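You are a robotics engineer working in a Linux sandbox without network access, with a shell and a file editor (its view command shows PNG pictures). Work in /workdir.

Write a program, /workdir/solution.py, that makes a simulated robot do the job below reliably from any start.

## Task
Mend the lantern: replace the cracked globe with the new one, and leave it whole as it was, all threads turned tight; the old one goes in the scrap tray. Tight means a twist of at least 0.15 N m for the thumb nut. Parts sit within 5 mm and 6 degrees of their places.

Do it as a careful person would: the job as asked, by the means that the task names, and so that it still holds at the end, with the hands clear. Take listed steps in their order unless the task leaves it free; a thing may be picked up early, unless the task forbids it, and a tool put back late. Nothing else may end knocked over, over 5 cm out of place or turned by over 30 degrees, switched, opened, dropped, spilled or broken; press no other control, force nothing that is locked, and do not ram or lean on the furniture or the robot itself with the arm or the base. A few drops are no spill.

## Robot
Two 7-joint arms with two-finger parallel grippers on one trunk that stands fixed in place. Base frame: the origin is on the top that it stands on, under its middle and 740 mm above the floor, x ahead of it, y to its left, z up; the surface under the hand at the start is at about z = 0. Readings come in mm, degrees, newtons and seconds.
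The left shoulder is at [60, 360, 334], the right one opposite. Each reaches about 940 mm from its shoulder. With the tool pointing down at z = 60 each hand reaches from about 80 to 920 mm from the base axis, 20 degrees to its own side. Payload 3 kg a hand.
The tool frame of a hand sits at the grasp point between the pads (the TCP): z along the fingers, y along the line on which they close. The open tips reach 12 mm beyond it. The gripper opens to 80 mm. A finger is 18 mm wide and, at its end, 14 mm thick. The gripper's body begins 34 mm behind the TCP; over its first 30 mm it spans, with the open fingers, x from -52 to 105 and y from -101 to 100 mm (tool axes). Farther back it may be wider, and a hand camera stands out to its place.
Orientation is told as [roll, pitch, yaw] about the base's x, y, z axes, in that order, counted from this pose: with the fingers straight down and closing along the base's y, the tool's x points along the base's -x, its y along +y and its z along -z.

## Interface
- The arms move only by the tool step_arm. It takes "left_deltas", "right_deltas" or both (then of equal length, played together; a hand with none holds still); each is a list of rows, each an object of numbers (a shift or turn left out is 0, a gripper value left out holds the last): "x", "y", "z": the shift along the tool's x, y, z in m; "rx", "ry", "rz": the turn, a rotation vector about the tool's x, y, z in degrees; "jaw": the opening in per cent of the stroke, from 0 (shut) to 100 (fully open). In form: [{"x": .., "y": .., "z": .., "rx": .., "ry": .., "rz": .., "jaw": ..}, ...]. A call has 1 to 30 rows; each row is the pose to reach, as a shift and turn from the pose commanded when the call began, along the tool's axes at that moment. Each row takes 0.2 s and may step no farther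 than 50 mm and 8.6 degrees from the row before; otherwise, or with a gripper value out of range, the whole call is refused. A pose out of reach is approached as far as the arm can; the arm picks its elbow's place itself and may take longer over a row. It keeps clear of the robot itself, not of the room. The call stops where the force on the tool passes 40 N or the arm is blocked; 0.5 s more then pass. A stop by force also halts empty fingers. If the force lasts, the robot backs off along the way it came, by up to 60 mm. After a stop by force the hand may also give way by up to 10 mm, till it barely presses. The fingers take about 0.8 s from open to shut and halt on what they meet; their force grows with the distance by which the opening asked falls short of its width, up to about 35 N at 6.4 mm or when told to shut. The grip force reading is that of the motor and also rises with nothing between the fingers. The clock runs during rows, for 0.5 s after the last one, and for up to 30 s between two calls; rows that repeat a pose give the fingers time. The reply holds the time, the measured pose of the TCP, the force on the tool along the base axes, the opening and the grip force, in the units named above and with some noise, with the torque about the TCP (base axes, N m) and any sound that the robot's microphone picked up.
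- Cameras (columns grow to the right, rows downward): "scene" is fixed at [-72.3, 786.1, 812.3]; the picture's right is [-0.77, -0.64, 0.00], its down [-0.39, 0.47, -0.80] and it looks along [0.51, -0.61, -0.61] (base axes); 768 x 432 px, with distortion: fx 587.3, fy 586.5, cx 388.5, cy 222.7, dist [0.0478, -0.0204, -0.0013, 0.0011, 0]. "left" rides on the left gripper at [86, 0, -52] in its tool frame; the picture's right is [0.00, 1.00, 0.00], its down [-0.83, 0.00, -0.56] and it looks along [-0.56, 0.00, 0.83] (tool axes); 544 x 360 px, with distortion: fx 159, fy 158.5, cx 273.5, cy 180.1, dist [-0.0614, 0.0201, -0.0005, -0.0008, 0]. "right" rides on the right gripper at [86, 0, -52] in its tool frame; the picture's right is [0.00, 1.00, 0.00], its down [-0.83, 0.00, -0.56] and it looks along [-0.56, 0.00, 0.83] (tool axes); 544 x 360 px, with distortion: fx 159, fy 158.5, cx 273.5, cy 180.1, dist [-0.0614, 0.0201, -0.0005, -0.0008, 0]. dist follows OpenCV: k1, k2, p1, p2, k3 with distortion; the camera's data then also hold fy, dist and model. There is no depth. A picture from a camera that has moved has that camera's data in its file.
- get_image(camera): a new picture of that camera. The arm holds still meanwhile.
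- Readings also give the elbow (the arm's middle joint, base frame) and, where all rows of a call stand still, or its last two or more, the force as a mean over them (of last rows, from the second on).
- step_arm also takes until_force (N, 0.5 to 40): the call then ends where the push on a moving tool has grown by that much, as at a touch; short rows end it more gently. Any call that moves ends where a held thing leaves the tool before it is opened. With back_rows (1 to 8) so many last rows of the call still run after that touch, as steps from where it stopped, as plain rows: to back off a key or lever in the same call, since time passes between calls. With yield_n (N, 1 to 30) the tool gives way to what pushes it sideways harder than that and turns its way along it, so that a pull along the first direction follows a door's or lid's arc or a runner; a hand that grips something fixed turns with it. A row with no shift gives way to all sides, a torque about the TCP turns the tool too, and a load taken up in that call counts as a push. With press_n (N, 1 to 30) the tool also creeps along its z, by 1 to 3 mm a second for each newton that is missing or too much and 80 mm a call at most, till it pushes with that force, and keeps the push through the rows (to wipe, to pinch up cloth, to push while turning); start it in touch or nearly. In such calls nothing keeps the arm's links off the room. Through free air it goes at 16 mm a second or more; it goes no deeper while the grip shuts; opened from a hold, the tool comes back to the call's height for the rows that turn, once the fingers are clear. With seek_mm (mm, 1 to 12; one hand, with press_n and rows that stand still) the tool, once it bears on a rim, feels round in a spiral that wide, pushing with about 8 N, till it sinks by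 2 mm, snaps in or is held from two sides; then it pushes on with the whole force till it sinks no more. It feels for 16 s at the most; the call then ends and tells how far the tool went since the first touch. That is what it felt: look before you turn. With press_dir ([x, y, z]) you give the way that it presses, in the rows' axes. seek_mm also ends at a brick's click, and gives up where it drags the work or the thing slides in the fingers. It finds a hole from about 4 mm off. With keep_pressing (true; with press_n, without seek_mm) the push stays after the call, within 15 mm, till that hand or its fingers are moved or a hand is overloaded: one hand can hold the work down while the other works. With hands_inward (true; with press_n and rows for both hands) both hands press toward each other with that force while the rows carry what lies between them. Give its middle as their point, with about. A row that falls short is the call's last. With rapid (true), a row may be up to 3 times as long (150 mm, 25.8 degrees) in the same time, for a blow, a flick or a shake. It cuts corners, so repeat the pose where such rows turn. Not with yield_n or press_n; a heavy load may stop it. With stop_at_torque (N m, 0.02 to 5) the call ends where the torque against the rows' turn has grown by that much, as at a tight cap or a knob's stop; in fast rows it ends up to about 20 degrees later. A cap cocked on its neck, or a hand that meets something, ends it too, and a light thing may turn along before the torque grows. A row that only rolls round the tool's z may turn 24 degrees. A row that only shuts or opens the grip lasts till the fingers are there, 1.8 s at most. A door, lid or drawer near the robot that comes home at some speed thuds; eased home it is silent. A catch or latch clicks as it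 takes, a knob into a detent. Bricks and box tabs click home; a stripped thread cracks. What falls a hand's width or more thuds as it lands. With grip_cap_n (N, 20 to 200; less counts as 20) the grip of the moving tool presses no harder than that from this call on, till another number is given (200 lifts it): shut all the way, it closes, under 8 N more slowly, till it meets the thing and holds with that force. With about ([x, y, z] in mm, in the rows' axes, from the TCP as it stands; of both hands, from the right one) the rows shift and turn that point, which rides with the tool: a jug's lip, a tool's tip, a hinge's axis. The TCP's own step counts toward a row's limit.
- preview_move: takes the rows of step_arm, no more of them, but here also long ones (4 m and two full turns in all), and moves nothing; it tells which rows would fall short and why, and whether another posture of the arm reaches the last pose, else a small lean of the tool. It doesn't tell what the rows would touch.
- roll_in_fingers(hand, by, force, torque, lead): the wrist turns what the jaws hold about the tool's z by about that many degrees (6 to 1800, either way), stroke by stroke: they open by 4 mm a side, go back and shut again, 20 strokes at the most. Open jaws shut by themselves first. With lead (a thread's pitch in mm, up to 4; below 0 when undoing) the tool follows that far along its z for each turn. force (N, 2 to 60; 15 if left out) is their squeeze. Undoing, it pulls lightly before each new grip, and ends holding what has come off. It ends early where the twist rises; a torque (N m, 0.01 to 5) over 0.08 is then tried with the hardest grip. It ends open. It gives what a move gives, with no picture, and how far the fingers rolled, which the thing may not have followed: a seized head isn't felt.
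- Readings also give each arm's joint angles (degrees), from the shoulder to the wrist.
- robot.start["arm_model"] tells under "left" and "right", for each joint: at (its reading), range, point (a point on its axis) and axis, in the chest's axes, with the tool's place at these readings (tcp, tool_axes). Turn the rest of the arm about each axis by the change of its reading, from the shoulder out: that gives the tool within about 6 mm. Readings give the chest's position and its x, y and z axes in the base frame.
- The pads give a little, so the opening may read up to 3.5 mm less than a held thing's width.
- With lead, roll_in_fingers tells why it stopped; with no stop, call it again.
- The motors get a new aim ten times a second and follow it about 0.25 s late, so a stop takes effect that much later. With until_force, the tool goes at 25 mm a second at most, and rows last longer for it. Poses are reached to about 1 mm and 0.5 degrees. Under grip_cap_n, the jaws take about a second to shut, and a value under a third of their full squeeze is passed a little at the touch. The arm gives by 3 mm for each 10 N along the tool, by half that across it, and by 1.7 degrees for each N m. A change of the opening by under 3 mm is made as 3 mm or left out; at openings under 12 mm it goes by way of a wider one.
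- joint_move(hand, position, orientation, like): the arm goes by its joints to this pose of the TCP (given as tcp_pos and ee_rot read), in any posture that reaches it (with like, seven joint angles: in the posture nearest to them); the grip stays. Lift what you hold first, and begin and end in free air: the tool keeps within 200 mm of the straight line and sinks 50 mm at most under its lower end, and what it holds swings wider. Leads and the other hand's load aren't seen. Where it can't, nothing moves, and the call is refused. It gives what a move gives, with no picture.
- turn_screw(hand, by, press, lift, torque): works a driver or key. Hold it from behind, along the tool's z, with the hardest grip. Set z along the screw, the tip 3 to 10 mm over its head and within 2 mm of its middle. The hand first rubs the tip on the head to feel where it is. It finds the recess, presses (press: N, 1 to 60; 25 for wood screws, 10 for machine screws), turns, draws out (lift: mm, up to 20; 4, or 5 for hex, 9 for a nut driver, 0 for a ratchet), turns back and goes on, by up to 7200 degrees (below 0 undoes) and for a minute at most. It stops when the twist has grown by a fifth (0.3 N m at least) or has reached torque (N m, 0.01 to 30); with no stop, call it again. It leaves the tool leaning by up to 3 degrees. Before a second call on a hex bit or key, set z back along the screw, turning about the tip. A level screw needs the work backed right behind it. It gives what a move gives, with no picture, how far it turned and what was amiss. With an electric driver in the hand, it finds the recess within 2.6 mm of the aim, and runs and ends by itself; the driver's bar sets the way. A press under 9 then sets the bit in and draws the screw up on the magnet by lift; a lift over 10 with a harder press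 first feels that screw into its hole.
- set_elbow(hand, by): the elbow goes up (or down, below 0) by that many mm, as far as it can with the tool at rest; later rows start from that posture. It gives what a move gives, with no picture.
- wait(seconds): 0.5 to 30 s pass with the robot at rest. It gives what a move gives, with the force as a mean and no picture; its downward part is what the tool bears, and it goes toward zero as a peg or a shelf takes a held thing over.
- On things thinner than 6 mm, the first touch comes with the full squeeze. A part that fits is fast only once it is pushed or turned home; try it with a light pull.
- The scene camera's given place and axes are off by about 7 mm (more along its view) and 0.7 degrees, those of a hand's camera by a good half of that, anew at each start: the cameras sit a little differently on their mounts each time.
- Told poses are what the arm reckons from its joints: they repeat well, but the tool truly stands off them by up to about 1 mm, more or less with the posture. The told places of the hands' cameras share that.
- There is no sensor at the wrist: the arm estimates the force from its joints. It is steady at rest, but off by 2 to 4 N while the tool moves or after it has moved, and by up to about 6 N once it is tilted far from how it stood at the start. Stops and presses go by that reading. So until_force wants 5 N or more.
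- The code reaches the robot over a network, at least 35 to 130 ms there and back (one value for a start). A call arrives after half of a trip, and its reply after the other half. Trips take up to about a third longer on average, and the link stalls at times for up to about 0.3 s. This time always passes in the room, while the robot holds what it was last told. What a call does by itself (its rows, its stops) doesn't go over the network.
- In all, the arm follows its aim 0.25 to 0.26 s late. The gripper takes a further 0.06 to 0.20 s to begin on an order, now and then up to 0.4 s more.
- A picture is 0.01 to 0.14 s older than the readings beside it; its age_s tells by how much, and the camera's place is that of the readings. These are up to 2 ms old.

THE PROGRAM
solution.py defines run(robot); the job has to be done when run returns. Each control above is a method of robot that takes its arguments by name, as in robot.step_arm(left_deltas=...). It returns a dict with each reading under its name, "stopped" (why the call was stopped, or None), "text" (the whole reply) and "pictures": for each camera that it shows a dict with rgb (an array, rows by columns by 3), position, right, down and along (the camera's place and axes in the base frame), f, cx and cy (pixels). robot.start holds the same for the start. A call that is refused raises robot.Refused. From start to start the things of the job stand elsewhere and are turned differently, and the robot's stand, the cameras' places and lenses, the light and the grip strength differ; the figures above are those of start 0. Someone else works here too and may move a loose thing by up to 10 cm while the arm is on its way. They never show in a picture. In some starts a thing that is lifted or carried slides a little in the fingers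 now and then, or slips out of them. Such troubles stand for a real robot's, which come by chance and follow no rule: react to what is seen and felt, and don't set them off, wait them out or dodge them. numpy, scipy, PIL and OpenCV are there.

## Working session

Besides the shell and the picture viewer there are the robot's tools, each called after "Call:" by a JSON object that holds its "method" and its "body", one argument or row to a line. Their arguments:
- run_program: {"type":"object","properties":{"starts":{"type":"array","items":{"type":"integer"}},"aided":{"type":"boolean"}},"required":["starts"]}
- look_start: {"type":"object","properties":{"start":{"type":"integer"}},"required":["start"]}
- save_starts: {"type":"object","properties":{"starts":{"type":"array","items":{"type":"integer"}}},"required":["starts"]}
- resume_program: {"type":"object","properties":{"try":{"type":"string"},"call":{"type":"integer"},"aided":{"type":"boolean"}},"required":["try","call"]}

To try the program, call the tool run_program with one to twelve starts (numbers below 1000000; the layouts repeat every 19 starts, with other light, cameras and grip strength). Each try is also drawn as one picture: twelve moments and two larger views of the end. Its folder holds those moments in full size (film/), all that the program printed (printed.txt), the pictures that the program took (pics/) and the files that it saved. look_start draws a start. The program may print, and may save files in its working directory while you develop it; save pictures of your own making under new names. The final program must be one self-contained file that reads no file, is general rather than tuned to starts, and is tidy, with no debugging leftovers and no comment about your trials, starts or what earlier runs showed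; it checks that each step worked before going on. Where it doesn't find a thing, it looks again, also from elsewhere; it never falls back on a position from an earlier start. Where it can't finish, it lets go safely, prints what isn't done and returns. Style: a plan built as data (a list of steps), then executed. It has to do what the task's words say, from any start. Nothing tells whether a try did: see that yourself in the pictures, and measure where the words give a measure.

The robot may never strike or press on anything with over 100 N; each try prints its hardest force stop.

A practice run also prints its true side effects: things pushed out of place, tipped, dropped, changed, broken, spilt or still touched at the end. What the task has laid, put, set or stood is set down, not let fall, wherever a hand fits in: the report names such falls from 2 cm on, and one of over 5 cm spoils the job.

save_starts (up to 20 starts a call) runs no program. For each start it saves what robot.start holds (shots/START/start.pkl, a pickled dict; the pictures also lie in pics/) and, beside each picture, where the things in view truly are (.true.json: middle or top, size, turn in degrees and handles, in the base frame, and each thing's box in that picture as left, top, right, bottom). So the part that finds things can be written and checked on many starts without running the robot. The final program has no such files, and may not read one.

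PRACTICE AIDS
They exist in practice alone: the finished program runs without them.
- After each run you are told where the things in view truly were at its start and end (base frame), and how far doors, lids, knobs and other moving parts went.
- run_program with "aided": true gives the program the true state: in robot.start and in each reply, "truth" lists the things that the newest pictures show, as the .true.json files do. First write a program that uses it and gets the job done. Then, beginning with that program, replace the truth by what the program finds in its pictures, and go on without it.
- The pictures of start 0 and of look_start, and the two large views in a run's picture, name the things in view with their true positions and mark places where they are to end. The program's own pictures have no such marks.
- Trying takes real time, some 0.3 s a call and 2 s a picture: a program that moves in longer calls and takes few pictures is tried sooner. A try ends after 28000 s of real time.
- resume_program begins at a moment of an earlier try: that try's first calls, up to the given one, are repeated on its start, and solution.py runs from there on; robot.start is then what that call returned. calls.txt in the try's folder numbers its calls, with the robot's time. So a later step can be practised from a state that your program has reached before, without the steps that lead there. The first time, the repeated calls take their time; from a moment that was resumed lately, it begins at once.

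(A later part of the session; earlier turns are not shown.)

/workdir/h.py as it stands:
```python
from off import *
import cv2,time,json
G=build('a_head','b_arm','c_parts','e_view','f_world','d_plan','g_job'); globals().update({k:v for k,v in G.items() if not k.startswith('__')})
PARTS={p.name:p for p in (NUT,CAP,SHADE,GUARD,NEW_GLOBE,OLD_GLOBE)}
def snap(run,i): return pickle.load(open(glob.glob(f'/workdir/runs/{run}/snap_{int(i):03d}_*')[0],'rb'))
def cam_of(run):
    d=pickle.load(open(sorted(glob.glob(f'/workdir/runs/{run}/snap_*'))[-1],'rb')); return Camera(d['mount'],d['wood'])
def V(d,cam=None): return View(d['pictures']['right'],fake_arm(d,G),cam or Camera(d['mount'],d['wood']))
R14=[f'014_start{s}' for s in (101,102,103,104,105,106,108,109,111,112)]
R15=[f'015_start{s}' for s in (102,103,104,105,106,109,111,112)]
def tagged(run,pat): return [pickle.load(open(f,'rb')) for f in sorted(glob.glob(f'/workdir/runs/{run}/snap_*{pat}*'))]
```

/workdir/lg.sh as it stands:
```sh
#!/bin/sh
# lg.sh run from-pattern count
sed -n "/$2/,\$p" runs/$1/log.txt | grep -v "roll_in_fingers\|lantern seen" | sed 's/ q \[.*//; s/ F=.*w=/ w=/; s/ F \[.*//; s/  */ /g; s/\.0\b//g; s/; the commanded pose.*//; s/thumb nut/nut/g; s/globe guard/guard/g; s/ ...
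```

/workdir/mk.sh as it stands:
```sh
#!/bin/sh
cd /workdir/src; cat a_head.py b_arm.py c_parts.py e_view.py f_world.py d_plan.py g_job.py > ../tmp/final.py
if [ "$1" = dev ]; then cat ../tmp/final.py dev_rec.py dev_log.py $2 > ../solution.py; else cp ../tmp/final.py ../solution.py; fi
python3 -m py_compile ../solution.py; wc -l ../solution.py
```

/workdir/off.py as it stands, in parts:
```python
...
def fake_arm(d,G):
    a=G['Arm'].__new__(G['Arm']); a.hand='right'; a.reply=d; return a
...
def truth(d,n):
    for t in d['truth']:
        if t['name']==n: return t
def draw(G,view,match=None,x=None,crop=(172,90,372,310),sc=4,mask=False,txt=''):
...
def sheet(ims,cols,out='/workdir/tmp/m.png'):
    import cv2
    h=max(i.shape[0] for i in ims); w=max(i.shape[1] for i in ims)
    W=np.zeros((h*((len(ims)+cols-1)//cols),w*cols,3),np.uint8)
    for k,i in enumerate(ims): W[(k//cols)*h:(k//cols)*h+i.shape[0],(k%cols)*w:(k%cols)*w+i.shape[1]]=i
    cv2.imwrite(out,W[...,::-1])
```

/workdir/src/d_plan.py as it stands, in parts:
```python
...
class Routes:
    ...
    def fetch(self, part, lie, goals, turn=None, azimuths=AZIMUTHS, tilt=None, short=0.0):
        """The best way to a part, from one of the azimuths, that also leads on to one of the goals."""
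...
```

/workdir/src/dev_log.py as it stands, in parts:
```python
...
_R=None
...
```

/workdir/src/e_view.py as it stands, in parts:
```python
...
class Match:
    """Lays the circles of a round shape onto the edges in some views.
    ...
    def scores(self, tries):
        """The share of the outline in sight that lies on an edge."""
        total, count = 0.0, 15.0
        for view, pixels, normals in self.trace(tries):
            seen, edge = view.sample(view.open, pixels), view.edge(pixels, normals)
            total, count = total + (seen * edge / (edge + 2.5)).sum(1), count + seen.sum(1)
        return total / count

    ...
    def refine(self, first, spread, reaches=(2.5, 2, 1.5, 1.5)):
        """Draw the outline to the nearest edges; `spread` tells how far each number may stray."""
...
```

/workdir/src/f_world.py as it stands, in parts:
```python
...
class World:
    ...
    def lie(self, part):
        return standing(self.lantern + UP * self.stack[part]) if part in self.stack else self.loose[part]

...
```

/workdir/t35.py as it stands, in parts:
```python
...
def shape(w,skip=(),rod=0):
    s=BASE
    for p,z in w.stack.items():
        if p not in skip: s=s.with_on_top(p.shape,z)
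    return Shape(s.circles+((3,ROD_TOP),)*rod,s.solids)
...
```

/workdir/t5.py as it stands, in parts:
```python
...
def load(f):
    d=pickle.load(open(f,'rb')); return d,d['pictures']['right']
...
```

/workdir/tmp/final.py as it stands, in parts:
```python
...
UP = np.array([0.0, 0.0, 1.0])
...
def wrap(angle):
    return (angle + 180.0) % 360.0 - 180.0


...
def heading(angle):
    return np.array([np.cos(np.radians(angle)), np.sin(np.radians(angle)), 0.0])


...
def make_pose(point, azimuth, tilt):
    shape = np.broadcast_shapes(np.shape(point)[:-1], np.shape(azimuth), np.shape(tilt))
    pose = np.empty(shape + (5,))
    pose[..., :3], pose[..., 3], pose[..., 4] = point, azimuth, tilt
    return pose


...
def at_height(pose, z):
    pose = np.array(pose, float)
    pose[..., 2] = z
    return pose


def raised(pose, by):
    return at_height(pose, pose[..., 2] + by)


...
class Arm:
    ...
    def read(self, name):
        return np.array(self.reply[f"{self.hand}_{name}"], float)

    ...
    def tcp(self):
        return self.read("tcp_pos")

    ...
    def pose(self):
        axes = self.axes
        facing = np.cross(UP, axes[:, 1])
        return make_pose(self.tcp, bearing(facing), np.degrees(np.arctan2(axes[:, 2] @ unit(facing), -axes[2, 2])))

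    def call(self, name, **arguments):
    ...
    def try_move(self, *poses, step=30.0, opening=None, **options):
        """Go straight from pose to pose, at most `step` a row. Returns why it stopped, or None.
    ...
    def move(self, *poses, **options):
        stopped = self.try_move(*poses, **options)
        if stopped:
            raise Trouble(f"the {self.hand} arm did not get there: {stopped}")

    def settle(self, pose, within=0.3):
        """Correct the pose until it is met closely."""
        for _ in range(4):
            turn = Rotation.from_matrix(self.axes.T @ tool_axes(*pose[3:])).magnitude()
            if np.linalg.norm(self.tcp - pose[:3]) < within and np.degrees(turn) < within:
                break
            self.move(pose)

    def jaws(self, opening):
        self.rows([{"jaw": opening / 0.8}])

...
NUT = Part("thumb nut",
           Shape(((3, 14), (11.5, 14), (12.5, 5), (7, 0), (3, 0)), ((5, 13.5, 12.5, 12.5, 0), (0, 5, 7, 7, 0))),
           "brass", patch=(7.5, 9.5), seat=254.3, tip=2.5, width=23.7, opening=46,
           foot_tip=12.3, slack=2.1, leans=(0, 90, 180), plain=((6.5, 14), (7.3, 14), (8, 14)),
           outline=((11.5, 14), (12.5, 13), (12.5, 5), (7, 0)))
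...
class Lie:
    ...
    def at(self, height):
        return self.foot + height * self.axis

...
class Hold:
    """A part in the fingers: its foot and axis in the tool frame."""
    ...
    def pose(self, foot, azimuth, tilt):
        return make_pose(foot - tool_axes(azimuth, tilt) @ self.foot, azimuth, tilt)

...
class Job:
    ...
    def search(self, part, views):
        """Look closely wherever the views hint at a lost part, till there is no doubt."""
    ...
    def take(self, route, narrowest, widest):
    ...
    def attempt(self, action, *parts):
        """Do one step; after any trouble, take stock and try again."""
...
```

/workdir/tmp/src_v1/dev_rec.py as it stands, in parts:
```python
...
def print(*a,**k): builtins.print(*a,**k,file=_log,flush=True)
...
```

```bash
cd /workdir; grep -n "trouble" runs/024_*/log.txt; ./lg.sh 024_start304 "unscrew the thumb" 120 210
```

```text
runs/024_start300/log.txt:39:  trouble: it slipped out of the fingers
runs/024_start301/log.txt:80:  trouble: it slipped out of the fingers
runs/024_start304/log.txt:15:  trouble: it slipped out of the fingers
runs/024_start304/log.txt:23:  trouble: the thumb nut does not come off
runs/024_start304/log.txt:30:  trouble: it slipped out of the fingers
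runs/024_start304/log.txt:100:  trouble: it slipped out of the fingers
runs/024_start304/log.txt:123:  trouble: it slipped out of the fingers
runs/024_start306/log.txt:64:  trouble: the lantern shade is not in sight
runs/024_start307/log.txt:69:  trouble: the vent cap is not in sight
runs/024_start309/log.txt:57:  trouble: the globe guard is not in sight
runs/024_start309/log.txt:68:  trouble: the thumb nut is not where it was
unscrew the nut and set it aside
 [29] reach [409.5 201.5 262.7 345. 0. ] room 1.00
 [33|13] rod nut [409.7 201.6] h 248.2 score 0.52 true c=[409, 201, 255] tilt 0
 [35|14] rod nut [409.6 201.5] h 248.2 score 0.54 true c=[409, 201, 255] tilt 0
 [40] carry to [515. 50. 0.] room 1.00 az 95->5 tilt -0->0 level 0
 [41] t=256 step_arm p=[408.3, 201.8, 291.1] w=0 ['stopped in row 4 (right hand): the held thing left the tool
 trouble: it slipped out of the fingers
 spots nut [] true c=[409, 201, 261] tilt 0
 [62|22] rod nut [409.4 201.5] h 254.4 score 0.66 true c=[409, 201, 261] tilt 0
 [65] reach [409.4 201.5 268.8 345. 0. ] room 1.00
 [69|25] rod nut [409.5 201.4] h 254.1 score 0.58 true c=[409, 201, 261] tilt 0
 [71|26] rod nut [409.6 201.3] h 254.3 score 0.58 true c=[409, 201, 261] tilt 0
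 trouble: the nut does not come off
 [95] reach [398.2 204.6 268.8 315. 0. ] room 1.00
 [99|34] rod nut [398.2 204.6] h 254.3 score 0.64 true c=[397, 204, 261] tilt 0
 [101|35] rod nut [398.2 204.2] h 254.3 score 0.59 true c=[397, 204, 261] tilt 0
 [111] carry to [500. 50. 0.] room 1.00 az 75->-15 tilt -0->0 level 0
 [113] t=474.9 step_arm p=[452.4, 122.4, 290.2] w=0 ['heard: thud', 'stopped in row 7 (right hand): the held thing left the tool
 trouble: it slipped out of the fingers
 spots nut [[440, 150], [450, 125], [470, 145]] true c=[447, 136, 7] tilt 0
 [134|43] lie nut near [440. 150.] c=[447.5 136.6 7. ] lean 0 az 0 score 0.67 true c=[447, 136, 7] tilt 0
 [137] reach [448.3 133.7 17.1 105. 50. ] room 0.42
 [141|46] lie nut near [447.5 136.6] c=[447.2 136.4 7. ] lean 0 az 0 score 0.57 true c=[447, 136, 7] tilt 0
 [143|47] lie nut near [447.2 136.4] c=[447.7 136.5 7. ] lean 0 az 0 score 0.57 true c=[447, 136, 7] tilt 0
 [149] carry to [590. -40. 0.] room 1.00 az 106->106 tilt 50->50 level 50
 [153] down [590. -40. 0.] True high -0.2
 [163|51] lie nut near [590. -40.] c=[591.4 -40.5 6.9] lean 0 az 0 score 0.63 true c=[590, -40, 7] tilt 0
 [163] reach [591.4 -40.5 14.4 300. 0. ] room 1.00
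 [168|53] lie nut near [591.4 -40.5] c=[590.9 -40.3 7. ] lean 0 az 0 score 0.62 true c=[590, -40, 7] tilt 0
 [170|54] lie nut near [590.9 -40.3] c=[591.1 -40.4 7. ] lean 0 az 0 score 0.59 true c=[590, -40, 7] tilt 0
 [176] carry to [470. 35. 0.] room 1.00 az -60->-30 tilt -0->0 level 0
 [180] down [470. 35. 0.] True high 0
 [183|56] lie nut near [470. 35.] c=[470.6 36.3 7. ] lean 0 az 0 score 0.63 true c=[469, 36, 7] tilt 0
lift off the cap
 [186] reach [398.4 204.4 246. 315. 0. ] room 1.00
 [190|59] rod cap [398.5 204.4] h 231.3 score 0.52 true c=[398, 204, 240] tilt 0
 [192|60] rod cap [398.7 204.3] h 231.2 score 0.52 true c=[398, 204, 240] tilt 0
 [197] carry to [550. 35. 0.] room 1.00 az -45->-75 tilt 0->0 level 0
 [202] down [550. 35. 0.] True high 0
 [205|62] lie cap near [550. 35.] c=[550.9 36.4 8.5] lean 0 az 0 score 0.65 true c=[550, 36, 9] tilt 0
lift off the shade
 [208] reach [398.7 204.3 233.5 330. 0. ] room 1.00
 [212|65] rod shade [398.7 204.3] h 208 score 0.72 true c=[398, 204, 220] tilt 0
 [214|66] rod shade [399. 204.3] h 207.7 score 0.68 true c=[398, 204, 220] tilt 0
 [220] carry to [530. -80. 0.] room 1.00 az -30->-60 tilt 0->0 level 0
 [225] down [530. -80. 0.] True high 0.3
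 [228|68] lie shade near [530. -80.] c=[530.3 -79.3 12. ] lean 0 az 0 score 0.76 true c=[530, -79, 12] tilt 0
lift off the guard
 [231] reach [393.6 202.8 219. 15. 65. ] room 1.00
 [235|71] rod guard [398.9 204.9] h 117.9 score 0.50 true c=[397, 205, 167] tilt 0
 [237|72] rod guard [398.2 205.1] h 118.2 score 0.55 true c=[397, 205, 167] tilt 0
 [243] carry to [645. -15. 0.] room 1.00 az 15->-15 tilt 65->65 level 65
 [247|73] hold off [ 2.1 -0.6 4.7] tilt 1
 [250] down [645. -15. 0.] True high 4.7
 [253|74] lie guard near [645. -15.] c=[645.1 -14. 48.8] lean 0 az 0 score 0.63 true c=[644, -14, 49] tilt 0
put the cracked globe into the scrap tray
 [256] reach [398.2 205.1 191.2 90. 65. ] room 1.00
 [260|77] rod cracked globe [398.2 205.1] h 117.7 score 0.44 true c=[398, 204, 159] tilt 0
 [262|78] rod cracked globe [398.2 205. ] h 118 score 0.40 true c=[398, 204, 159] tilt 0
 [268] carry to [ 386. -145. 4.] room 1.00 az 90->120 tilt 65->65 level 65
 [272|79] hold off [-0.4 1.2 4.8] tilt 1
 [274] down [ 386. -145. 4.] True high 5.3
 [277|80] lie cracked globe near [ 386. -145.] c=[ 387.1 -144.5 45. ] lean 0 az 0 score 0.44 true c=[387, -145, 45] tilt 0
fit the new globe
 [280] reach [307. 54.2 73.1 150. 65. ] room 1.00
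 [284|83] lie new globe near [307. 54.2] c=[306.9 54.4 41. ] lean 0 az 0 score 0.52 true c=[306, 54, 41] tilt 0
 [286|84] lie new globe near [306.9 54.4] c=[306.8 54.1 41. ] lean 0 az 0 score 0.50 true c=[306, 54, 41] tilt 0
 [292] carry to [398.2 205. 118. ] room 1.00 az 150->90 tilt 65->65 level 65
 [301] down [398.2 205. 118. ] True high 0.6
 [304|86] rod new globe [398.3 205.3] h 118.2 score 0.48 true c=[398, 205, 159] tilt 0
put the guard back
 [307] reach [639.8 -12.6 101. 345. 65. ] room 1.00
 [311|89] lie guard near [645.1 -14. ] c=[645.1 -14.3 48.8] lean 0 az 0 score 0.65 true c=[644, -14, 49] tilt 0
 [313|90] lie guard near [645.1 -14.3] c=[644.7 -13.8 48.8] lean 0 az 0 score 0.66 true c=[644, -14, 49] tilt 0
 [319] carry to [398.3 205.3 118. ] room 1.00 az -15->15 tilt 65->65 level 65
 [321|91] SLID [-9. 0.1 4.4] level 65
 [321|91] hold off [ 1.9 -0.4 -2.7] tilt 2
 [326] down [398.3 205.3 118. ] True high -2.7
 [329|92] rod guard [398.9 205.6] h 118 score 0.49 true c=[397, 207, 167] tilt 0
put the shade back
 [332] reach [530.3 -79.3 25.5 30. 0. ] room 1.00
 [336|95] lie shade near [530.3 -79.3] c=[530.3 -78.6 12.1] lean 0 az 0 score 0.74 true c=[530, -79, 12] tilt 0
 [338|96] lie shade near [530.3 -78.6] c=[530.4 -78.8 12. ] lean 0 az 0 score 0.74 true c=[530, -79, 12] tilt 0
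 [341] carry to [398.9 205.6 208. ] room 1.00 az 30->60 tilt -0->0 level 0
 [342] t=850 step_arm p=[508.1, -30.1, 167.4] w=0 ['stopped in row 6 (right hand): the held thing left the tool
 trouble: it slipped out of the fingers
 spots shade [[530, -45], [490, 25], [540, -125], [450, -55]] true c=[514, -45, 12] tilt 0
 [363|104] lie shade near [530. -45.] c=[514.8 -45.1 12. ] lean 0 az 0 score 0.80 true c=[514, -45, 12] tilt 0
 [366] reach [514.8 -45.1 25.5 30. 0. ] room 1.00
 [370|107] lie shade near [514.8 -45.1] c=[515.2 -44.8 12. ] lean 0 az 0 score 0.74 true c=[514, -45, 12] tilt 0
 [372|108] lie shade near [515.2 -44.8] c=[515.1 -45.2 12.1] lean 0 az 0 score 0.73 true c=[514, -45, 12] tilt 0
 [378] carry to [398.6 205.3 208. ] room 1.00 az 30->55 tilt 0->0 level 0
 [386] down [398.6 205.3 208. ] True high -0.4
 [389|110] rod shade [398.6 205.3] h 207.9 score 0.66 true c=[398, 205, 220] tilt 0
put the cap back
 [392] reach [550.9 36.4 14.5 285. 0. ] room 1.00
 [396|113] lie cap near [550.9 36.4] c=[550.8 35.8 8.5] lean 0 az 0 score 0.66 true c=[550, 36, 9] tilt 0
 [398|114] lie cap near [550.8 35.8] c=[550.6 35.6 8.5] lean 0 az 0 score 0.65 true c=[550, 36, 9] tilt 0
 [404] carry to [398.6 205.3 231.5] room 1.00 az -75->-45 tilt 0->0 level 0
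 [413] down [398.6 205.3 231.5] True high -0.3
 [416|116] rod cap [398.5 205.1] h 231.3 score 0.49 true c=[398, 205, 240] tilt 0
set the nut on its thread
 [419] reach [470.6 36.3 14.5 315. 0. ] room 1.00
 [423|119] lie nut near [470.6 36.3] c=[470.3 35.6 7. ] lean 0 az 0 score 0.64 true c=[469, 36, 7] tilt 0
 [425|120] lie nut near [470.3 35.6] c=[470.1 35.8 7. ] lean 0 az 0 score 0.54 true c=[469, 36, 7] tilt 0
 [431] carry to [398.5 205.1 254.3] room 1.00 az -46->-46 tilt 0->0 level 0
 [432] t=995.1 step_arm p=[459.8, 58.8, 137.9] w=0 ['stopped in row 6 (right hand): the held thing left the tool
 trouble: it slipped out of the fingers
 spots nut [[455, 5]] true c=[456, 4, 7] tilt 180
 [453|128] lie nut near [455. 5.] c=[456.6 3.7 6.9] lean 180 az -0 score 0.63 true c=[456, 4, 7] tilt 180
 [456] reach [459.6 3.7 16.2 180. 50. ] room 1.00
 [460|131] lie nut near [456.6 3.7] c=[456.3 3.4 7. ] lean 180 az -0 score 0.58 true c=[456, 4, 7] tilt 180
 [462|132] lie nut near [456.3 3.4] c=[456.3 3.2 7. ] lean 180 az -0 score 0.55 true c=[456, 4, 7] tilt 180
 [464] carry to [595. -40. 0.] room 1.00 az -180->-210 tilt 50->-31 level -130
 [466|133] hold off [ 0.5 -0.7 -0.1] tilt 99
 [468] down [595. -40. 0.] True high 0.4
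 [478|136] lie nut near [595. -40.] c=[591.8 -37.8 12.5] lean 90 az -30 score 0.49 true c=[592, -38, 13] tilt 90
 [478] reach [599.7 -42.3 16.3 -30. -28. ] room 1.00
 [483|138] lie nut near [594. -39.] c=[593.8 -37.8 12.5] lean 90 az -30 score 0.41 true c=[592, -38, 13] tilt 90
 [485|139] lie nut near [596. -39.] c=[592.8 -37.8 12.5] lean 90 az -30 score 0.40 true c=[592, -38, 13] tilt 90
```

```bash
cd /workdir; sed -n '6,31p' runs/024_start304/log.txt | cut -c1-420; sed -n '70,112p' runs/024_start304/calls.txt | cut -c1-200
```

```text
unscrew the thumb nut and set it aside
   [29] reach [409.5 201.5 262.7 345.    0. ] room 1.00 q [  57.   19.    2.   83.   -1.   78. -107.]
   [33|13] rod thumb nut [409.7 201.6] h 248.2 score 0.52 true c=[409.0, 201.0, 255.0] tilt 0 yaw -41.0
   [35|14] rod thumb nut [409.6 201.5] h 248.2 score 0.54 true c=[409.0, 201.0, 255.0] tilt 0 yaw -41.0
      [37] t=149.5 roll_in_fingers p=[409.3, 201.5, 265.4] F=[-0.3, -1.1, -0.1] M=[0.2, -0.04, -0.06] w=38.1 ['fingers rolled: -990.0', 'strokes: 7']
      [38] t=222.3 roll_in_fingers p=[408.8, 200.7, 267.9] F=[-0.6, 0.0, -0.7] M=[0.14, 0.01, -0.1] w=38.1 ['fingers rolled: -920.0', 'strokes: 6']
      [39] t=253.3 roll_in_fingers p=[408.9, 201.5, 273.7] F=[0.0, -1.8, -1.6] M=[0.34, 0.11, -0.08] w=24.1 ['fingers rolled: -360.0', 'strokes: 3', 'stopped: it has come off its thread and is still held']
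   [40] carry to [515.  50.   0.] room 1.00 az 95->5 tilt -0->0 level 0
      [41] t=256.0 step_arm p=[408.3, 201.8, 291.1] F=[0.6, -1.5, -0.5] M=[0.18, 0.13, -0.12] w=0.0 ['stopped in row 4 (right hand): the held thing left the tool; the commanded pose is now the measured one']
  trouble: it slipped out of the fingers
   spots thumb nut [] true c=[409.0, 201.0, 261.0] tilt 0 yaw 77.0
   [62|22] rod thumb nut [409.4 201.5] h 254.4 score 0.66 true c=[409.0, 201.0, 261.0] tilt 0 yaw 77.0
   [65] reach [409.4 201.5 268.8 345.    0. ] room 1.00 q [  57.   19.    2.   83.   -1.   78. -107.]
   [69|25] rod thumb nut [409.5 201.4] h 254.1 score 0.58 true c=[409.0, 201.0, 261.0] tilt 0 yaw 77.0
   [71|26] rod thumb nut [409.6 201.3] h 254.3 score 0.58 true c=[409.0, 201.0, 261.0] tilt 0 yaw 77.0
      [80] t=388.3 roll_in_fingers p=[407.7, 196.4, 270.7] F=[1.9, -1.4, -0.9] M=[0.25, 0.28, -0.09] w=37.7 ['fingers rolled: -811.0', 'strokes: 6']
      [81] t=419.7 roll_in_fingers p=[407.7, 192.2, 272.3] F=[0.2, -1.6, -1.1] M=[0.24, 0.09, -0.19] w=37.1 ['fingers rolled: -99.0', 'strokes: 4', 'stopped: it turns too hard, or the strokes slip, at about 0.30 N m']
  trouble: the thumb nut does not come off
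   [95] reach [398.2 204.6 268.8 315.    0. ] room 1.00 q [ 60.  18.  -1.  84.   0.  78. -76.]
   [99|34] rod thumb nut [398.2 204.6] h 254.3 score 0.64 true c=[397.0, 204.0, 261.0] tilt 0 yaw 124.0
   [101|35] rod thumb nut [398.2 204.2] h 254.3 score 0.59 true c=[397.0, 204.0, 261.0] tilt 0 yaw 124.0
      [110] t=470.2 roll_in_fingers p=[397.8, 204.0, 274.1] F=[-0.4, -1.8, -1.8] M=[0.31, -0.03, -0.16] w=23.8 ['fingers rolled: -120.0', 'strokes: 2', 'stopped: it has come off its thread and is still held']
   [111] carry to [500.  50.   0.] room 1.00 az 75->-15 tilt -0->0 level 0
      [113] t=474.9 step_arm p=[452.4, 122.4, 290.2] F=[1.9, -0.6, -1.3] M=[0.08, 0.31, -0.04] w=0.0 ['heard: thud', 'stopped in row 7 (right hand): the held thing left the tool; the commanded pose is now the measured one']
  trouble: it slipped out of the fingers
   spots thumb nut [[440.0, 150.0], [450.0, 125.0], [470.0, 145.0]] true c=[447.0, 136.0, 7.0] tilt 0 yaw -162.0
70 308.8 s step_arm
71 308.9 s get_image
72 311.2 s step_arm
73 312.1 s step_arm
74 312.9 s step_arm
75 313.7 s step_arm
76 314.6 s step_arm
77 316.3 s step_arm
78 317.7 s step_arm
79 318.5 s step_arm
80 388.3 s roll_in_fingers
81 419.7 s roll_in_fingers
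82 420.9 s step_arm
83 422.6 s step_arm
84 426.1 s joint_move
85 426.2 s get_image
86 428.0 s joint_move
87 428.1 s get_image
88 430.7 s joint_move
89 430.8 s get_image
90 435.6 s joint_move
91 435.7 s get_image
92 437.5 s joint_move
93 437.6 s get_image
94 444.7 s joint_move
95 444.8 s get_image
96 450.3 s joint_move
97 450.5 s get_image
98 451.5 s step_arm
99 451.6 s get_image
100 452.6 s step_arm
101 452.7 s get_image
102 455.2 s step_arm
103 456.1 s step_arm
104 456.9 s step_arm
105 457.8 s step_arm
106 458.6 s step_arm
107 460.3 s step_arm
108 461.6 s step_arm
109 462.4 s step_arm
110 470.2 s roll_in_fingers
111 471.1 s step_arm
112 473.0 s step_arm
```

```bash
cd /workdir; cat > t59.py <<'E'
from h import *
import re
rows=[]
for f in sorted(glob.glob('runs/02[1-9]_*/snap_*watch_hold*')+glob.glob('runs/01[46]_*/snap_*watch_hold*')):
    d=pickle.load(open(f,'rb'))
    if not d.get('hold') or not d.get('truth'): continue
    p=PARTS[d['hold'][0]]; t=truth(d,p.name)
    if t is None or t['tilt']>12: continue
    a=fake_arm(d,G); h=Hold(p,*d['hold'][1:]); c=h.lie(a.tcp,a.axes).at(p.shape.height/2); e=np.array(t['centre'])-c; az=a.pose[3]
    rows.append((p.name,f,e@heading(az),e@heading(az+90),e[2],t['tilt'],a.width,a.pose[4]))
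pickle.dump(rows,open('tmp/holds.pkl','wb'))
for n in PARTS:
    r=np.array([x[2:] for x in rows if x[0]==n]); print(n,len(r))
    for k,nm in enumerate(('fwd','side','up','tilt','width')): print('   ',nm,np.percentile(r[:,k],[0,5,25,50,75,95,100]))
for x in rows:
    if x[0]=='globe guard' and x[1].startswith('runs/024'): print(x[1][5:26],np.array(x[2:]))
E
python3 t59.py
```

```text
thumb nut 119
    fwd [-2.39 -1.38 -0.73 -0.15  0.4   1.23  2.58]
    side [-1.16 -0.64 -0.34  0.03  0.26  0.67  0.87]
    up [-3.1  -1.69 -0.44  0.2   0.7   1.78  2.6 ]
    tilt [ 0.  0.  0.  1.  1. 11. 11.]
    width [23.4 23.5 23.6 23.8 23.9 24.2 24.2]
vent cap 104
    fwd [-2.56 -2.09 -0.69  0.02  0.75  1.86  2.97]
    side [-0.9  -0.59 -0.33 -0.09  0.2   0.69  0.84]
    up [-4.7  -0.99 -0.3   0.04  0.4   0.88  1.3 ]
    tilt [0. 0. 0. 0. 0. 1. 1.]
    width [42.9  43.22 44.08 44.8  45.2  45.4  45.4 ]
lantern shade 95
    fwd [-2.41 -1.47 -0.54  0.09  0.74  1.57  1.91]
    side [-1.   -0.68 -0.35 -0.03  0.25  0.6   1.09]
    up [-1.7  -1.16 -0.6  -0.3   0.05  0.43  0.8 ]
    tilt [0.  0.  0.  0.  0.5 1.  6. ]
    width [19.7 19.8 20.1 20.8 21.1 21.4 21.5]
globe guard 124
    fwd [-2.51 -1.57 -0.47  0.16  1.26  2.83  5.47]
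    side [-1.34 -0.71 -0.31 -0.02  0.34  0.94  2.09]
    up [-8.82 -8.01 -1.2  -0.12  0.38  0.98  1.37]
    tilt [0. 0. 0. 0. 1. 2. 7.]
    width [46.5 46.5 46.9 47.4 47.9 48.2 48.4]
new globe 76
    fwd [-0.99 -0.59 -0.09  0.44  0.8   1.59  2.87]
    side [-1.06 -0.62 -0.25  0.02  0.26  0.56  0.79]
    up [-1.37 -0.6  -0.37 -0.07  0.33 34.47 34.74]
    tilt [0. 0. 0. 0. 1. 1. 1.]
    width [56.6  56.77 56.95 57.1  57.3  57.6  57.8 ]
cracked globe 50
    fwd [-319.88   -2.81   -0.84    0.52    1.2     2.06    2.55]
    side [-104.24   -0.57   -0.18    0.13    0.35    0.63  226.36]
    up [-19.27 -18.73  -0.37  -0.07   0.33   1.09  79.28]
    tilt [0. 0. 0. 0. 0. 1. 2.]
    width [56.5 56.5 57.1 57.3 57.4 57.6 57.7]
024_start300/snap_045 [ 2.35 -0.46  0.39  0.   46.8  64.9 ]
024_start300/snap_063 [ 1.79 -0.38 -0.05  1.   46.8  65.3 ]
024_start301/snap_033 [ 1.1   0.34 -0.01  0.   47.7  64.9 ]
024_start301/snap_051 [ 1.22  0.34  0.56  0.   48.   65.2 ]
024_start302/snap_033 [ 0.35  0.06 -0.22  1.   47.7  65.  ]
024_start302/snap_051 [ 5.47  0.01 -0.53  0.   46.8  65.1 ]
024_start303/snap_033 [-0.21 -0.13 -0.18  0.   47.9  65.6 ]
024_start303/snap_051 [-0.86  0.28  0.3   1.   47.9  64.8 ]
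024_start304/snap_073 [-2.23  0.06 -4.65  1.   46.9  65.3 ]
024_start304/snap_091 [-1.59  0.85 -7.29  2.   46.8  64.6 ]
024_start305/snap_033 [-0.2   0.39  0.68  0.   48.1  65.  ]
024_start305/snap_051 [-0.68  0.51 -0.43  1.   48.1  65.1 ]
024_start306/snap_033 [ 0.31 -0.25  0.58  0.   47.   65.  ]
024_start306/snap_051 [ 0.07 -0.68 -0.72  0.   47.   65.  ]
024_start307/snap_033 [ 0.79 -0.28 -0.32  0.   48.2  65.  ]
024_start307/snap_051 [ 0.39 -0.28  0.26  0.   48.2  65.2 ]
024_start308/snap_033 [-1.19 -0.36 -0.02  0.   47.7  65.  ]
024_start308/snap_051 [-0.17  0.02  0.19  0.   47.7  64.9 ]
024_start309/snap_033 [ 4.57  0.    0.57  0.   46.7  65.1 ]
024_start309/snap_062 [ 1.42 -0.71 -0.54  1.   48.1  65.2 ]
024_start310/snap_033 [ 0.5   0.21  1.08  0.   48.2  65.  ]
024_start310/snap_051 [ 3.53 -0.57 -1.43  2.   46.9  65.1 ]
024_start311/snap_033 [ 1.07  0.25 -0.41  0.   47.7  64.9 ]
024_start311/snap_051 [ 0.54 -0.3   0.2   0.   47.4  64.8 ]
```

```bash
cd /workdir; cat > t60.py <<'E'
from h import *
name=sys.argv[1]; out=[]; ims=[]
for x in pickle.load(open('tmp/holds.pkl','rb')):
    if x[0]!=name or abs(x[4])>15 or x[5]>5: continue
    d=pickle.load(open(x[1],'rb')); p=PARTS[name]; a=fake_arm(d,G); h=Hold(p,*d['hold'][1:]); v=V(d); az=a.pose[3]
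    lie=h.lie(a.tcp,a.axes); B=np.array([UP,heading(az),heading(az+90)])
    m=Match([v],p.shape,lie,B)
    firsts=[np.pad([-s,f],(0,9)).astype(float) for s in range(0,11,2) for f in (-2.5,0,2.5,5)]
    tries=np.array([m.refine(f,[0.5,1.0,0.7],(2,1.5)) for f in firsts]); sc=m.scores(tries); b=tries[sc.argmax()]
    out.append((x[2],x[3],x[4],b[1],b[2],b[0],sc.max(),sc[1]))
    if abs(x[2])>2.5 or abs(b[1])>2.5 or abs(x[4])>2.5 or abs(b[0])>2.5: print(x[1][5:26],'true f,s,u',np.array(x[2:5]),'est',b[[1,2,0]],f'score {sc.max():.2f} at rest {sc[1]:.2f}')
    if abs(x[2])>3.4: ims.append(draw(G,v,m,b,crop=(172,110,372,310),sc=2,txt=x[1][9:26]))
o=np.array(out); e=o[:,3:6]-o[:,:3]
print(len(o)); print('err fwd',np.percentile(e[:,0],[0,5,25,50,75,95,100])); print('err side',np.percentile(e[:,1],[0,5,25,50,75,95,100])); print('err up',np.percentile(e[:,2],[0,5,25,50,75,95,100]))
if ims: sheet(ims,4)
E
python3 t60.py 'globe guard'
```

```text
014_start102/snap_032 true f,s,u [ 1.83 -0.16 -0.12] est [ 4.04 -0.53 -0.16] score 0.72 at rest 0.48
014_start103/snap_090 true f,s,u [ 0.4  -0.07 -4.22] est [ 0.15  1.09 -3.9 ] score 0.71 at rest 0.68
014_start103/snap_091 true f,s,u [ 0.33 -0.14 -4.22] est [-0.39  1.05 -2.06] score 0.70 at rest 0.69
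014_start103/snap_092 true f,s,u [ 2.22  0.03 -8.62] est [-0.29  0.84 -5.98] score 0.63 at rest 0.52
014_start103/snap_093 true f,s,u [-0.11 -0.66 -8.82] est [-0.55  1.   -6.17] score 0.72 at rest 0.52
014_start103/snap_094 true f,s,u [-0.17  0.1  -8.82] est [-0.61  0.89 -6.15] score 0.70 at rest 0.51
014_start103/snap_095 true f,s,u [ 0.12 -0.19 -8.02] est [-0.04  0.96 -7.98] score 0.68 at rest 0.48
014_start103/snap_096 true f,s,u [ 0.45 -0.03 -7.82] est [-0.08  0.91 -8.01] score 0.71 at rest 0.50
014_start103/snap_097 true f,s,u [-0.03 -0.45 -8.22] est [ 0.2   0.8  -7.97] score 0.70 at rest 0.50
014_start103/snap_098 true f,s,u [-0.29 -0.14 -8.52] est [-0.54  1.04 -6.13] score 0.68 at rest 0.48
014_start103/snap_099 true f,s,u [-0.15  0.07 -7.92] est [ 0.11  1.1  -7.99] score 0.69 at rest 0.50
014_start111/snap_077 true f,s,u [-2.51 -0.12 -0.12] est [-0.93 -0.17  0.01] score 0.73 at rest 0.73
014_start112/snap_032 true f,s,u [3.07 0.55 0.28] est [ 1.39  0.17 -1.59] score 0.71 at rest 0.71
014_start112/snap_033 true f,s,u [ 3.3   0.28 -0.52] est [ 1.17  0.31 -1.7 ] score 0.72 at rest 0.72
014_start112/snap_050 true f,s,u [ 1.39  0.63 -5.32] est [-0.19  0.85 -4.03] score 0.75 at rest 0.72
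014_start112/snap_051 true f,s,u [ 1.43  0.02 -4.12] est [ 0.15  0.49 -2.28] score 0.78 at rest 0.77
014_start112/snap_052 true f,s,u [ 1.31  0.41 -4.52] est [-0.23  0.91 -2.33] score 0.80 at rest 0.77
014_start112/snap_053 true f,s,u [ 1.67  0.24 -5.02] est [-0.25  0.7  -2.31] score 0.79 at rest 0.76
014_start112/snap_054 true f,s,u [ 1.46  0.02 -5.12] est [-0.34  0.69 -2.3 ] score 0.79 at rest 0.78
014_start112/snap_055 true f,s,u [ 1.25  0.39 -4.82] est [-0.53  0.61 -2.28] score 0.79 at rest 0.78
014_start112/snap_056 true f,s,u [ 0.89 -0.05 -4.72] est [-0.38  0.57 -2.21] score 0.80 at rest 0.80
016_start1/snap_057__ true f,s,u [ 1.95  2.09 -2.5 ] est [ 1.62  0.22 -2.02] score 0.63 at rest 0.63
016_start6/snap_144__ true f,s,u [ 1.66 -0.19 -4.81] est [-2.39 -0.69  0.12] score 0.59 at rest 0.49
016_start9/snap_165__ true f,s,u [-0.59  0.65 -3.24] est [-0.74 -0.3  -2.21] score 0.72 at rest 0.62
022_start201/snap_105 true f,s,u [ 2.92 -0.1   0.26] est [ 1.67 -0.42  0.08] score 0.67 at rest 0.67
022_start207/snap_082 true f,s,u [-0.18  0.48 -8.03] est [ 1.46 -0.83 -7.95] score 0.64 at rest 0.48
022_start207/snap_112 true f,s,u [3.36 0.64 0.28] est [ 2.32 -0.8   0.16] score 0.72 at rest 0.59
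023_start203/snap_083 true f,s,u [ 0.03 -0.31 -2.76] est [ 1.48  0.28 -2.14] score 0.62 at rest 0.55
023_start208/snap_033 true f,s,u [-1.66  0.56 -3.63] est [-0.75  1.24 -3.81] score 0.71 at rest 0.59
023_start208/snap_084 true f,s,u [-0.19 -0.45 -3.79] est [ 0.5  -0.77 -3.86] score 0.67 at rest 0.62
024_start302/snap_051 true f,s,u [ 5.47  0.01 -0.53] est [ 4.63  0.81 -0.07] score 0.76 at rest 0.53
024_start304/snap_073 true f,s,u [-2.23  0.06 -4.65] est [ 0.2   0.06 -5.9 ] score 0.60 at rest 0.52
024_start304/snap_091 true f,s,u [-1.59  0.85 -7.29] est [-2.8   0.09 -0.02] score 0.62 at rest 0.41
024_start309/snap_033 true f,s,u [4.57 0.   0.57] est [4.6  0.61 0.07] score 0.76 at rest 0.47
024_start310/snap_051 true f,s,u [ 3.53 -0.57 -1.43] est [ 3.43 -0.96 -1.7 ] score 0.77 at rest 0.57
122
err fwd [-4.05 -1.98 -0.9  -0.08  0.67  1.69  2.43]
err side [-1.87 -1.31 -0.5   0.22  0.8   1.38  1.71]
err up [-2.13 -1.66 -0.47 -0.04  0.37  2.63  7.27]
```

View /workdir/tmp/m.png

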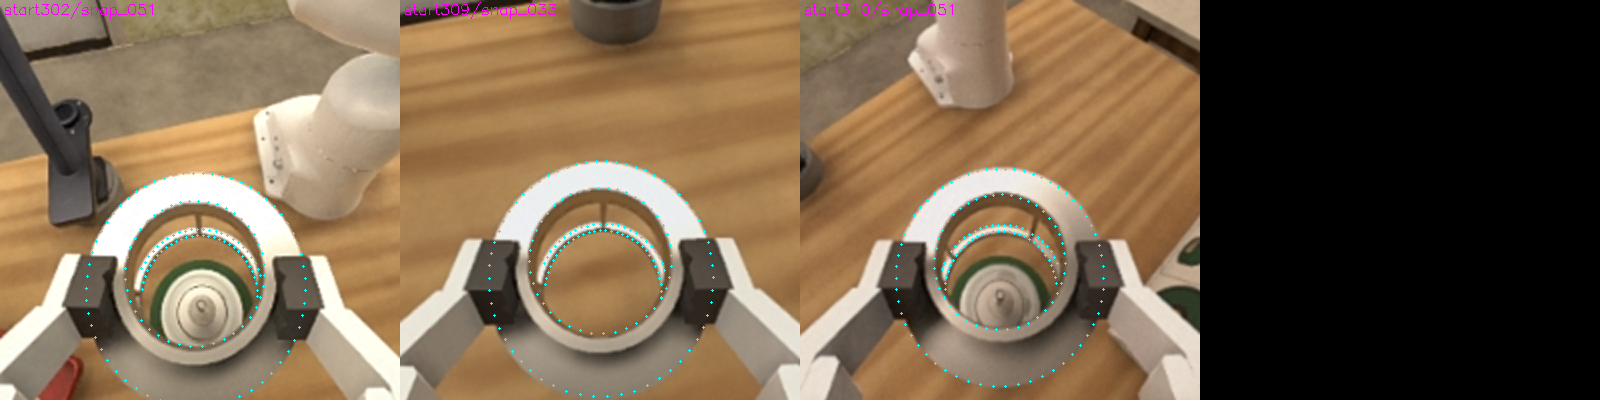

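```bash
cd /workdir; for f in runs/0{14,15,16,18,19,20,21,22,23,24}_*/log.txt; do python3 - $f <<'E'
import sys,re
L=open(sys.argv[1]).read().split('\n')
last=None
for i,l in enumerate(L):
    m=re.search(r'rod thumb nut .* h ([\d.]+)',l)
    if m: last=(float(m[1]),i,l)
    if last and last[0]>252 and i==last[1]+1 and ('rolled: -' in l or 'carry' in l):
        print(sys.argv[1][5:17]); print('\n'.join('   '+re.sub(' +',' ',x)[:250] for x in L[i-1:i+4]))
E
done; cat src/x_resume.py; cat src/x_now.py
```

```text
020_start208
    [46|19] rod thumb nut [326.3 102.8] h 254.3 score 0.59 true c=[327.0, 103.0, 261.0] tilt 0 yaw -118.0
    [52] t=834.3 roll_in_fingers p=[329.4, 106.6, 274.7] F=[-0.6, -1.0, 0.6] M=[-0.14, -0.05, -0.16] w=23.9 ['fingers rolled: -282.0', 'strokes: 6', 'stopped: it has come off its thread and is still held']
    jaws 0 23.9 [329.4 106.6 274.6 70.2 -0.5] true c=[328.0, 105.0, 267.0] tilt 0 yaw 51.0
    [54] carry to [390. -70. 0.] room 0.95 az 70->-80 tilt -1->0 level 0
    [58] down [390. -70. 0.] True high -0.5 F [-0.3 -1.7 1.9]
024_start304
    [71|26] rod thumb nut [409.6 201.3] h 254.3 score 0.58 true c=[409.0, 201.0, 261.0] tilt 0 yaw 77.0
    [80] t=388.3 roll_in_fingers p=[407.7, 196.4, 270.7] F=[1.9, -1.4, -0.9] M=[0.25, 0.28, -0.09] w=37.7 ['fingers rolled: -811.0', 'strokes: 6']
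    [81] t=419.7 roll_in_fingers p=[407.7, 192.2, 272.3] F=[0.2, -1.6, -1.1] M=[0.24, 0.09, -0.19] w=37.1 ['fingers rolled: -99.0', 'strokes: 4', 'stopped: it turns too hard, or the strokes slip, at about 0.30 N m']
    trouble: the thumb nut does not come off
    [95] reach [398.2 204.6 268.8 315. 0. ] room 1.00 q [ 60. 18. -1. 84. 0. 78. -76.]
024_start304
    [101|35] rod thumb nut [398.2 204.2] h 254.3 score 0.59 true c=[397.0, 204.0, 261.0] tilt 0 yaw 124.0
    [110] t=470.2 roll_in_fingers p=[397.8, 204.0, 274.1] F=[-0.4, -1.8, -1.8] M=[0.31, -0.03, -0.16] w=23.8 ['fingers rolled: -120.0', 'strokes: 2', 'stopped: it has come off its thread and is still held']
    [111] carry to [500. 50. 0.] room 1.00 az 75->-15 tilt -0->0 level 0
    [113] t=474.9 step_arm p=[452.4, 122.4, 290.2] F=[1.9, -0.6, -1.3] M=[0.08, 0.31, -0.04] w=0.0 ['heard: thud', 'stopped in row 7 (right hand): the held thing left the tool; the commanded pose is now the measured one']
    trouble: it slipped out of the fingers

def _resumed(robot):
    job=Job(robot); w=job.world; job.arm.jaws(80); job.rise()
    robot.get_image(camera='scene'); job.look_from(LOOKOUTS[0]); T=_R.truth
    axis=np.array(T['gas lantern base']['centre']); w.stack={}; w.lost={}
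    for p in (NEW_GLOBE,OLD_GLOBE,GUARD,SHADE,CAP,NUT):
        c=np.array(T[p.name]['centre'],float)
        if apart(c,axis)<8 and c[2]>110: w.stack[p]=NUT_HOME if p is NUT and c[2]<258 else p.seat
        else: w.lost[p]=c
    job.turns={}; w.background=[]
    job.attempt(Job.look_round)
    return job
def _from(k):
    def go(robot):
        job=_resumed(robot)
        for title,*step in PLAN[k:]:
            print(title)
            if not job.attempt(*step): print('GAVE UP'); return
        print('mended')
    return go

def _resumed(robot):
    job=Job(robot); w=job.world; job.arm.jaws(80); job.rise()
    robot.get_image(camera='scene'); job.look_from(LOOKOUTS[0]); T=_R.truth
    axis=np.array(T['gas lantern base']['centre']); w.stack={}; w.lost={}
    for p in (NEW_GLOBE,OLD_GLOBE,GUARD,SHADE,CAP,NUT):
        c=np.array(T[p.name]['centre'],float)
        if apart(c,axis)<8 and c[2]>110: w.stack[p]=NUT_HOME if p is NUT and c[2]<258 else p.seat
        else: w.lost[p]=c
    job.turns={}; w.background=[]
    job.attempt(Job.look_round)
    return job
def _from(k):
    def go(robot):
        job=_resumed(robot)
        for title,*step in PLAN[k:]:
            print(title)
            if not job.attempt(*step): print('GAVE UP'); return
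        print('mended')
    return go
TRIES=4
def _exp(robot):
    job=_resumed(robot)
    j=Arm.jaws
    def jaws(self,o):
        j(self,o); r=robot.get_image(camera='right'); print('     jaws',o,self.width,self.pose,_true(NUT))
    Arm.jaws=jaws
    job.attempt(Job.set_aside,NUT)
_run=_expTraceback (most recent call last):
  File "<stdin>", line 2, in <module>
FileNotFoundError: [Errno 2] No such file or directory: 'runs/018_*/log.txt'
Traceback (most recent call last):
  File "<stdin>", line 2, in <module>
FileNotFoundError: [Errno 2] No such file or directory: 'runs/019_*/log.txt'
```

```bash
cd /workdir; cat > src/x_nut.py <<'E'

def _exp(robot):
    job=Job(robot); arm,w=job.arm,job.world
    job.attempt(Job.make_room); job.attempt(Job.look_round)
    def tell(tag,stopped=None):
        robot.get_image(camera='right'); T=_R.truth; n,l=T['thumb nut'],T['gas lantern base']
        print(f"  {tag:14s} tcp {arm.tcp} az {arm.pose[3]:.0f} w {arm.width} F {arm.read('ft_force')} Mz {arm.read('moment')[2]:.2f} nut {n['centre']} tilt {n['tilt']} yaw {n['yaw']} lantern {l['centre']} yaw {l['yaw']} rel {wrap(n['yaw']-l['yaw']):.0f}",(stopped or '')[:60])
    route=job.routes.fetch(NUT,w.lie(NUT),[w.lie(NUT).foot]); job.take(route,20,28); job.hold=None
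    tell('off')
    az=route.way[2][3]
    for cycle_,(drop,way) in enumerate([(0,'turn'),(20,'turn'),(20,'roll'),(0,'roll'),(20,'turn'),(20,'inout'),(0,'inout')]):
        print('CYCLE',drop,way)
        try:
            high=make_pose(w.lantern+UP*295,az+40*cycle_%100,0); arm.move(raised(arm.pose,18),step=5); arm.move(high); arm.settle(high)
            if drop: arm.move(at_height(high,268.8+drop))
            else:
                arm.try_move(at_height(high,274),step=5,until_force=6); arm.try_move(at_height(high,260),step=2,until_force=6)
            arm.jaws(46); arm.call('wait',seconds=1); tell('let go')
            if _R.truth['thumb nut']['centre'][2]<250: print('fell'); return
            grasp=make_pose(w.lantern+UP*268.8,az,0); arm.move(at_height(grasp,arm.tcp[2])); arm.move(grasp,step=5); arm.settle(grasp)
            arm.jaws(0); tell('grip')
            def pull():
                p=arm.pose; s=arm.try_move(raised(p,8),step=2,until_force=6); tell('pull',s)
                if s: arm.move(p)
                return not s
            if pull(): continue
            if way=='turn':
                for k in range(6):
                    p=arm.pose; p[3]+=20; s=arm.try_move(p,stop_at_torque=0.15); tell('turn',s)
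                    if pull(): break
                else: way='roll'
            if way=='inout':
                s=arm.call('roll_in_fingers',hand='right',force=30,by=200,lead=1.0); tell('in',s); way='roll'
            if way=='roll':
                for k in range(6):
                    s=arm.call('roll_in_fingers',hand='right',force=30,by=-150,lead=-1.0); tell('out',s)
                    if s and 'come off' in s: break
                else: print('stuck'); return
        except Trouble as t: print('trouble',t); return
_run=_exp
E
./mk.sh dev x_nut.py
```

```text
1680 ../solution.py
```

Call:
{"method": "run_program", "body": {
  "starts": [305,311],
  "aided": true
}}

```text
start 305: the program ran to its end; ended at 333 s after 119 calls; force stops 0; side effects: gl nut on the floor; picture: runs/025_start305/film.png
truly, at the start (base frame, mm): gas lantern base middle [367.0, 207.0, 129.0], turned -105.0 degrees; new globe middle [338.0, 56.0, 41.0], turned -70.0 degrees; globe guard middle [367.0, 207.0, 167.0], turned -105.0 degrees; lantern shade middle [367.0, 207.0, 220.0], turned -105.0 degrees; vent cap middle [367.0, 207.0, 240.0], turned -105.0 degrees; thumb nut middle [367.0, 207.0, 255.0], turned -105.0 degrees; cracked globe middle [367.0, 207.0, 159.0], turned -105.0 degrees; scrap top [332.0, -159.0, 4.0], turned -93.0 degrees; leaflet middle [590.0, 479.0, 133.0], turned -80.0 degrees
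truly, at the end (base frame, mm): gas lantern base middle [368.0, 218.0, 129.0], turned -88.0 degrees; new globe middle [338.0, 56.0, 41.0], turned -70.0 degrees; globe guard middle [368.0, 218.0, 167.0], turned -89.0 degrees; lantern shade middle [369.0, 219.0, 220.0], turned -89.0 degrees; vent cap middle [369.0, 218.0, 240.0], turned -90.0 degrees; thumb nut middle [-639.0, 214.0, -693.0], turned 0.0 degrees; cracked globe middle [369.0, 219.0, 159.0], turned -88.0 degrees; scrap top [332.0, -159.0, 4.0], turned -93.0 degrees; leaflet middle [590.0, 479.0, 133.0], turned -80.0 degrees
0 troubles 0 slips []

start 311: the program ran to its end; ended at 343 s after 120 calls; force stops 0; side effects: gl base is still touched; gl nut is still touched; picture: runs/025_start311/film.png
truly, at the start (base frame, mm): gas lantern base middle [339.0, 178.0, 129.0], turned -66.0 degrees; new globe middle [259.0, -35.0, 41.0], turned 108.0 degrees; globe guard middle [339.0, 178.0, 167.0], turned -66.0 degrees; lantern shade middle [339.0, 178.0, 220.0], turned -66.0 degrees; vent cap middle [339.0, 178.0, 240.0], turned -66.0 degrees; thumb nut middle [339.0, 178.0, 255.0], turned -66.0 degrees; cracked globe middle [339.0, 178.0, 159.0], turned -66.0 degrees; scrap top [462.0, -149.0, 4.0], turned -91.0 degrees; scrap tray middle [462.0, -149.0, 15.0], turned -91.0 degrees; leaflet middle [571.0, 314.0, 133.0], turned -86.0 degrees
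truly, at the end (base frame, mm): gas lantern base middle [337.0, 179.0, 129.0], turned -66.0 degrees; new globe middle [259.0, -35.0, 41.0], turned 108.0 degrees; globe guard middle [337.0, 178.0, 167.0], turned -67.0 degrees; lantern shade middle [337.0, 178.0, 220.0], turned -67.0 degrees; vent cap middle [338.0, 179.0, 240.0], turned -67.0 degrees; thumb nut middle [345.0, 171.0, 261.0], turned -15.0 degrees; cracked globe middle [337.0, 179.0, 159.0], turned -66.0 degrees; scrap top [462.0, -149.0, 4.0], turned -91.0 degrees; leaflet middle [571.0, 314.0, 133.0], turned -86.0 degrees; scrap tray middle [462.0, -149.0, 15.0], turned -91.0 degrees
0 troubles 0 slips []
```

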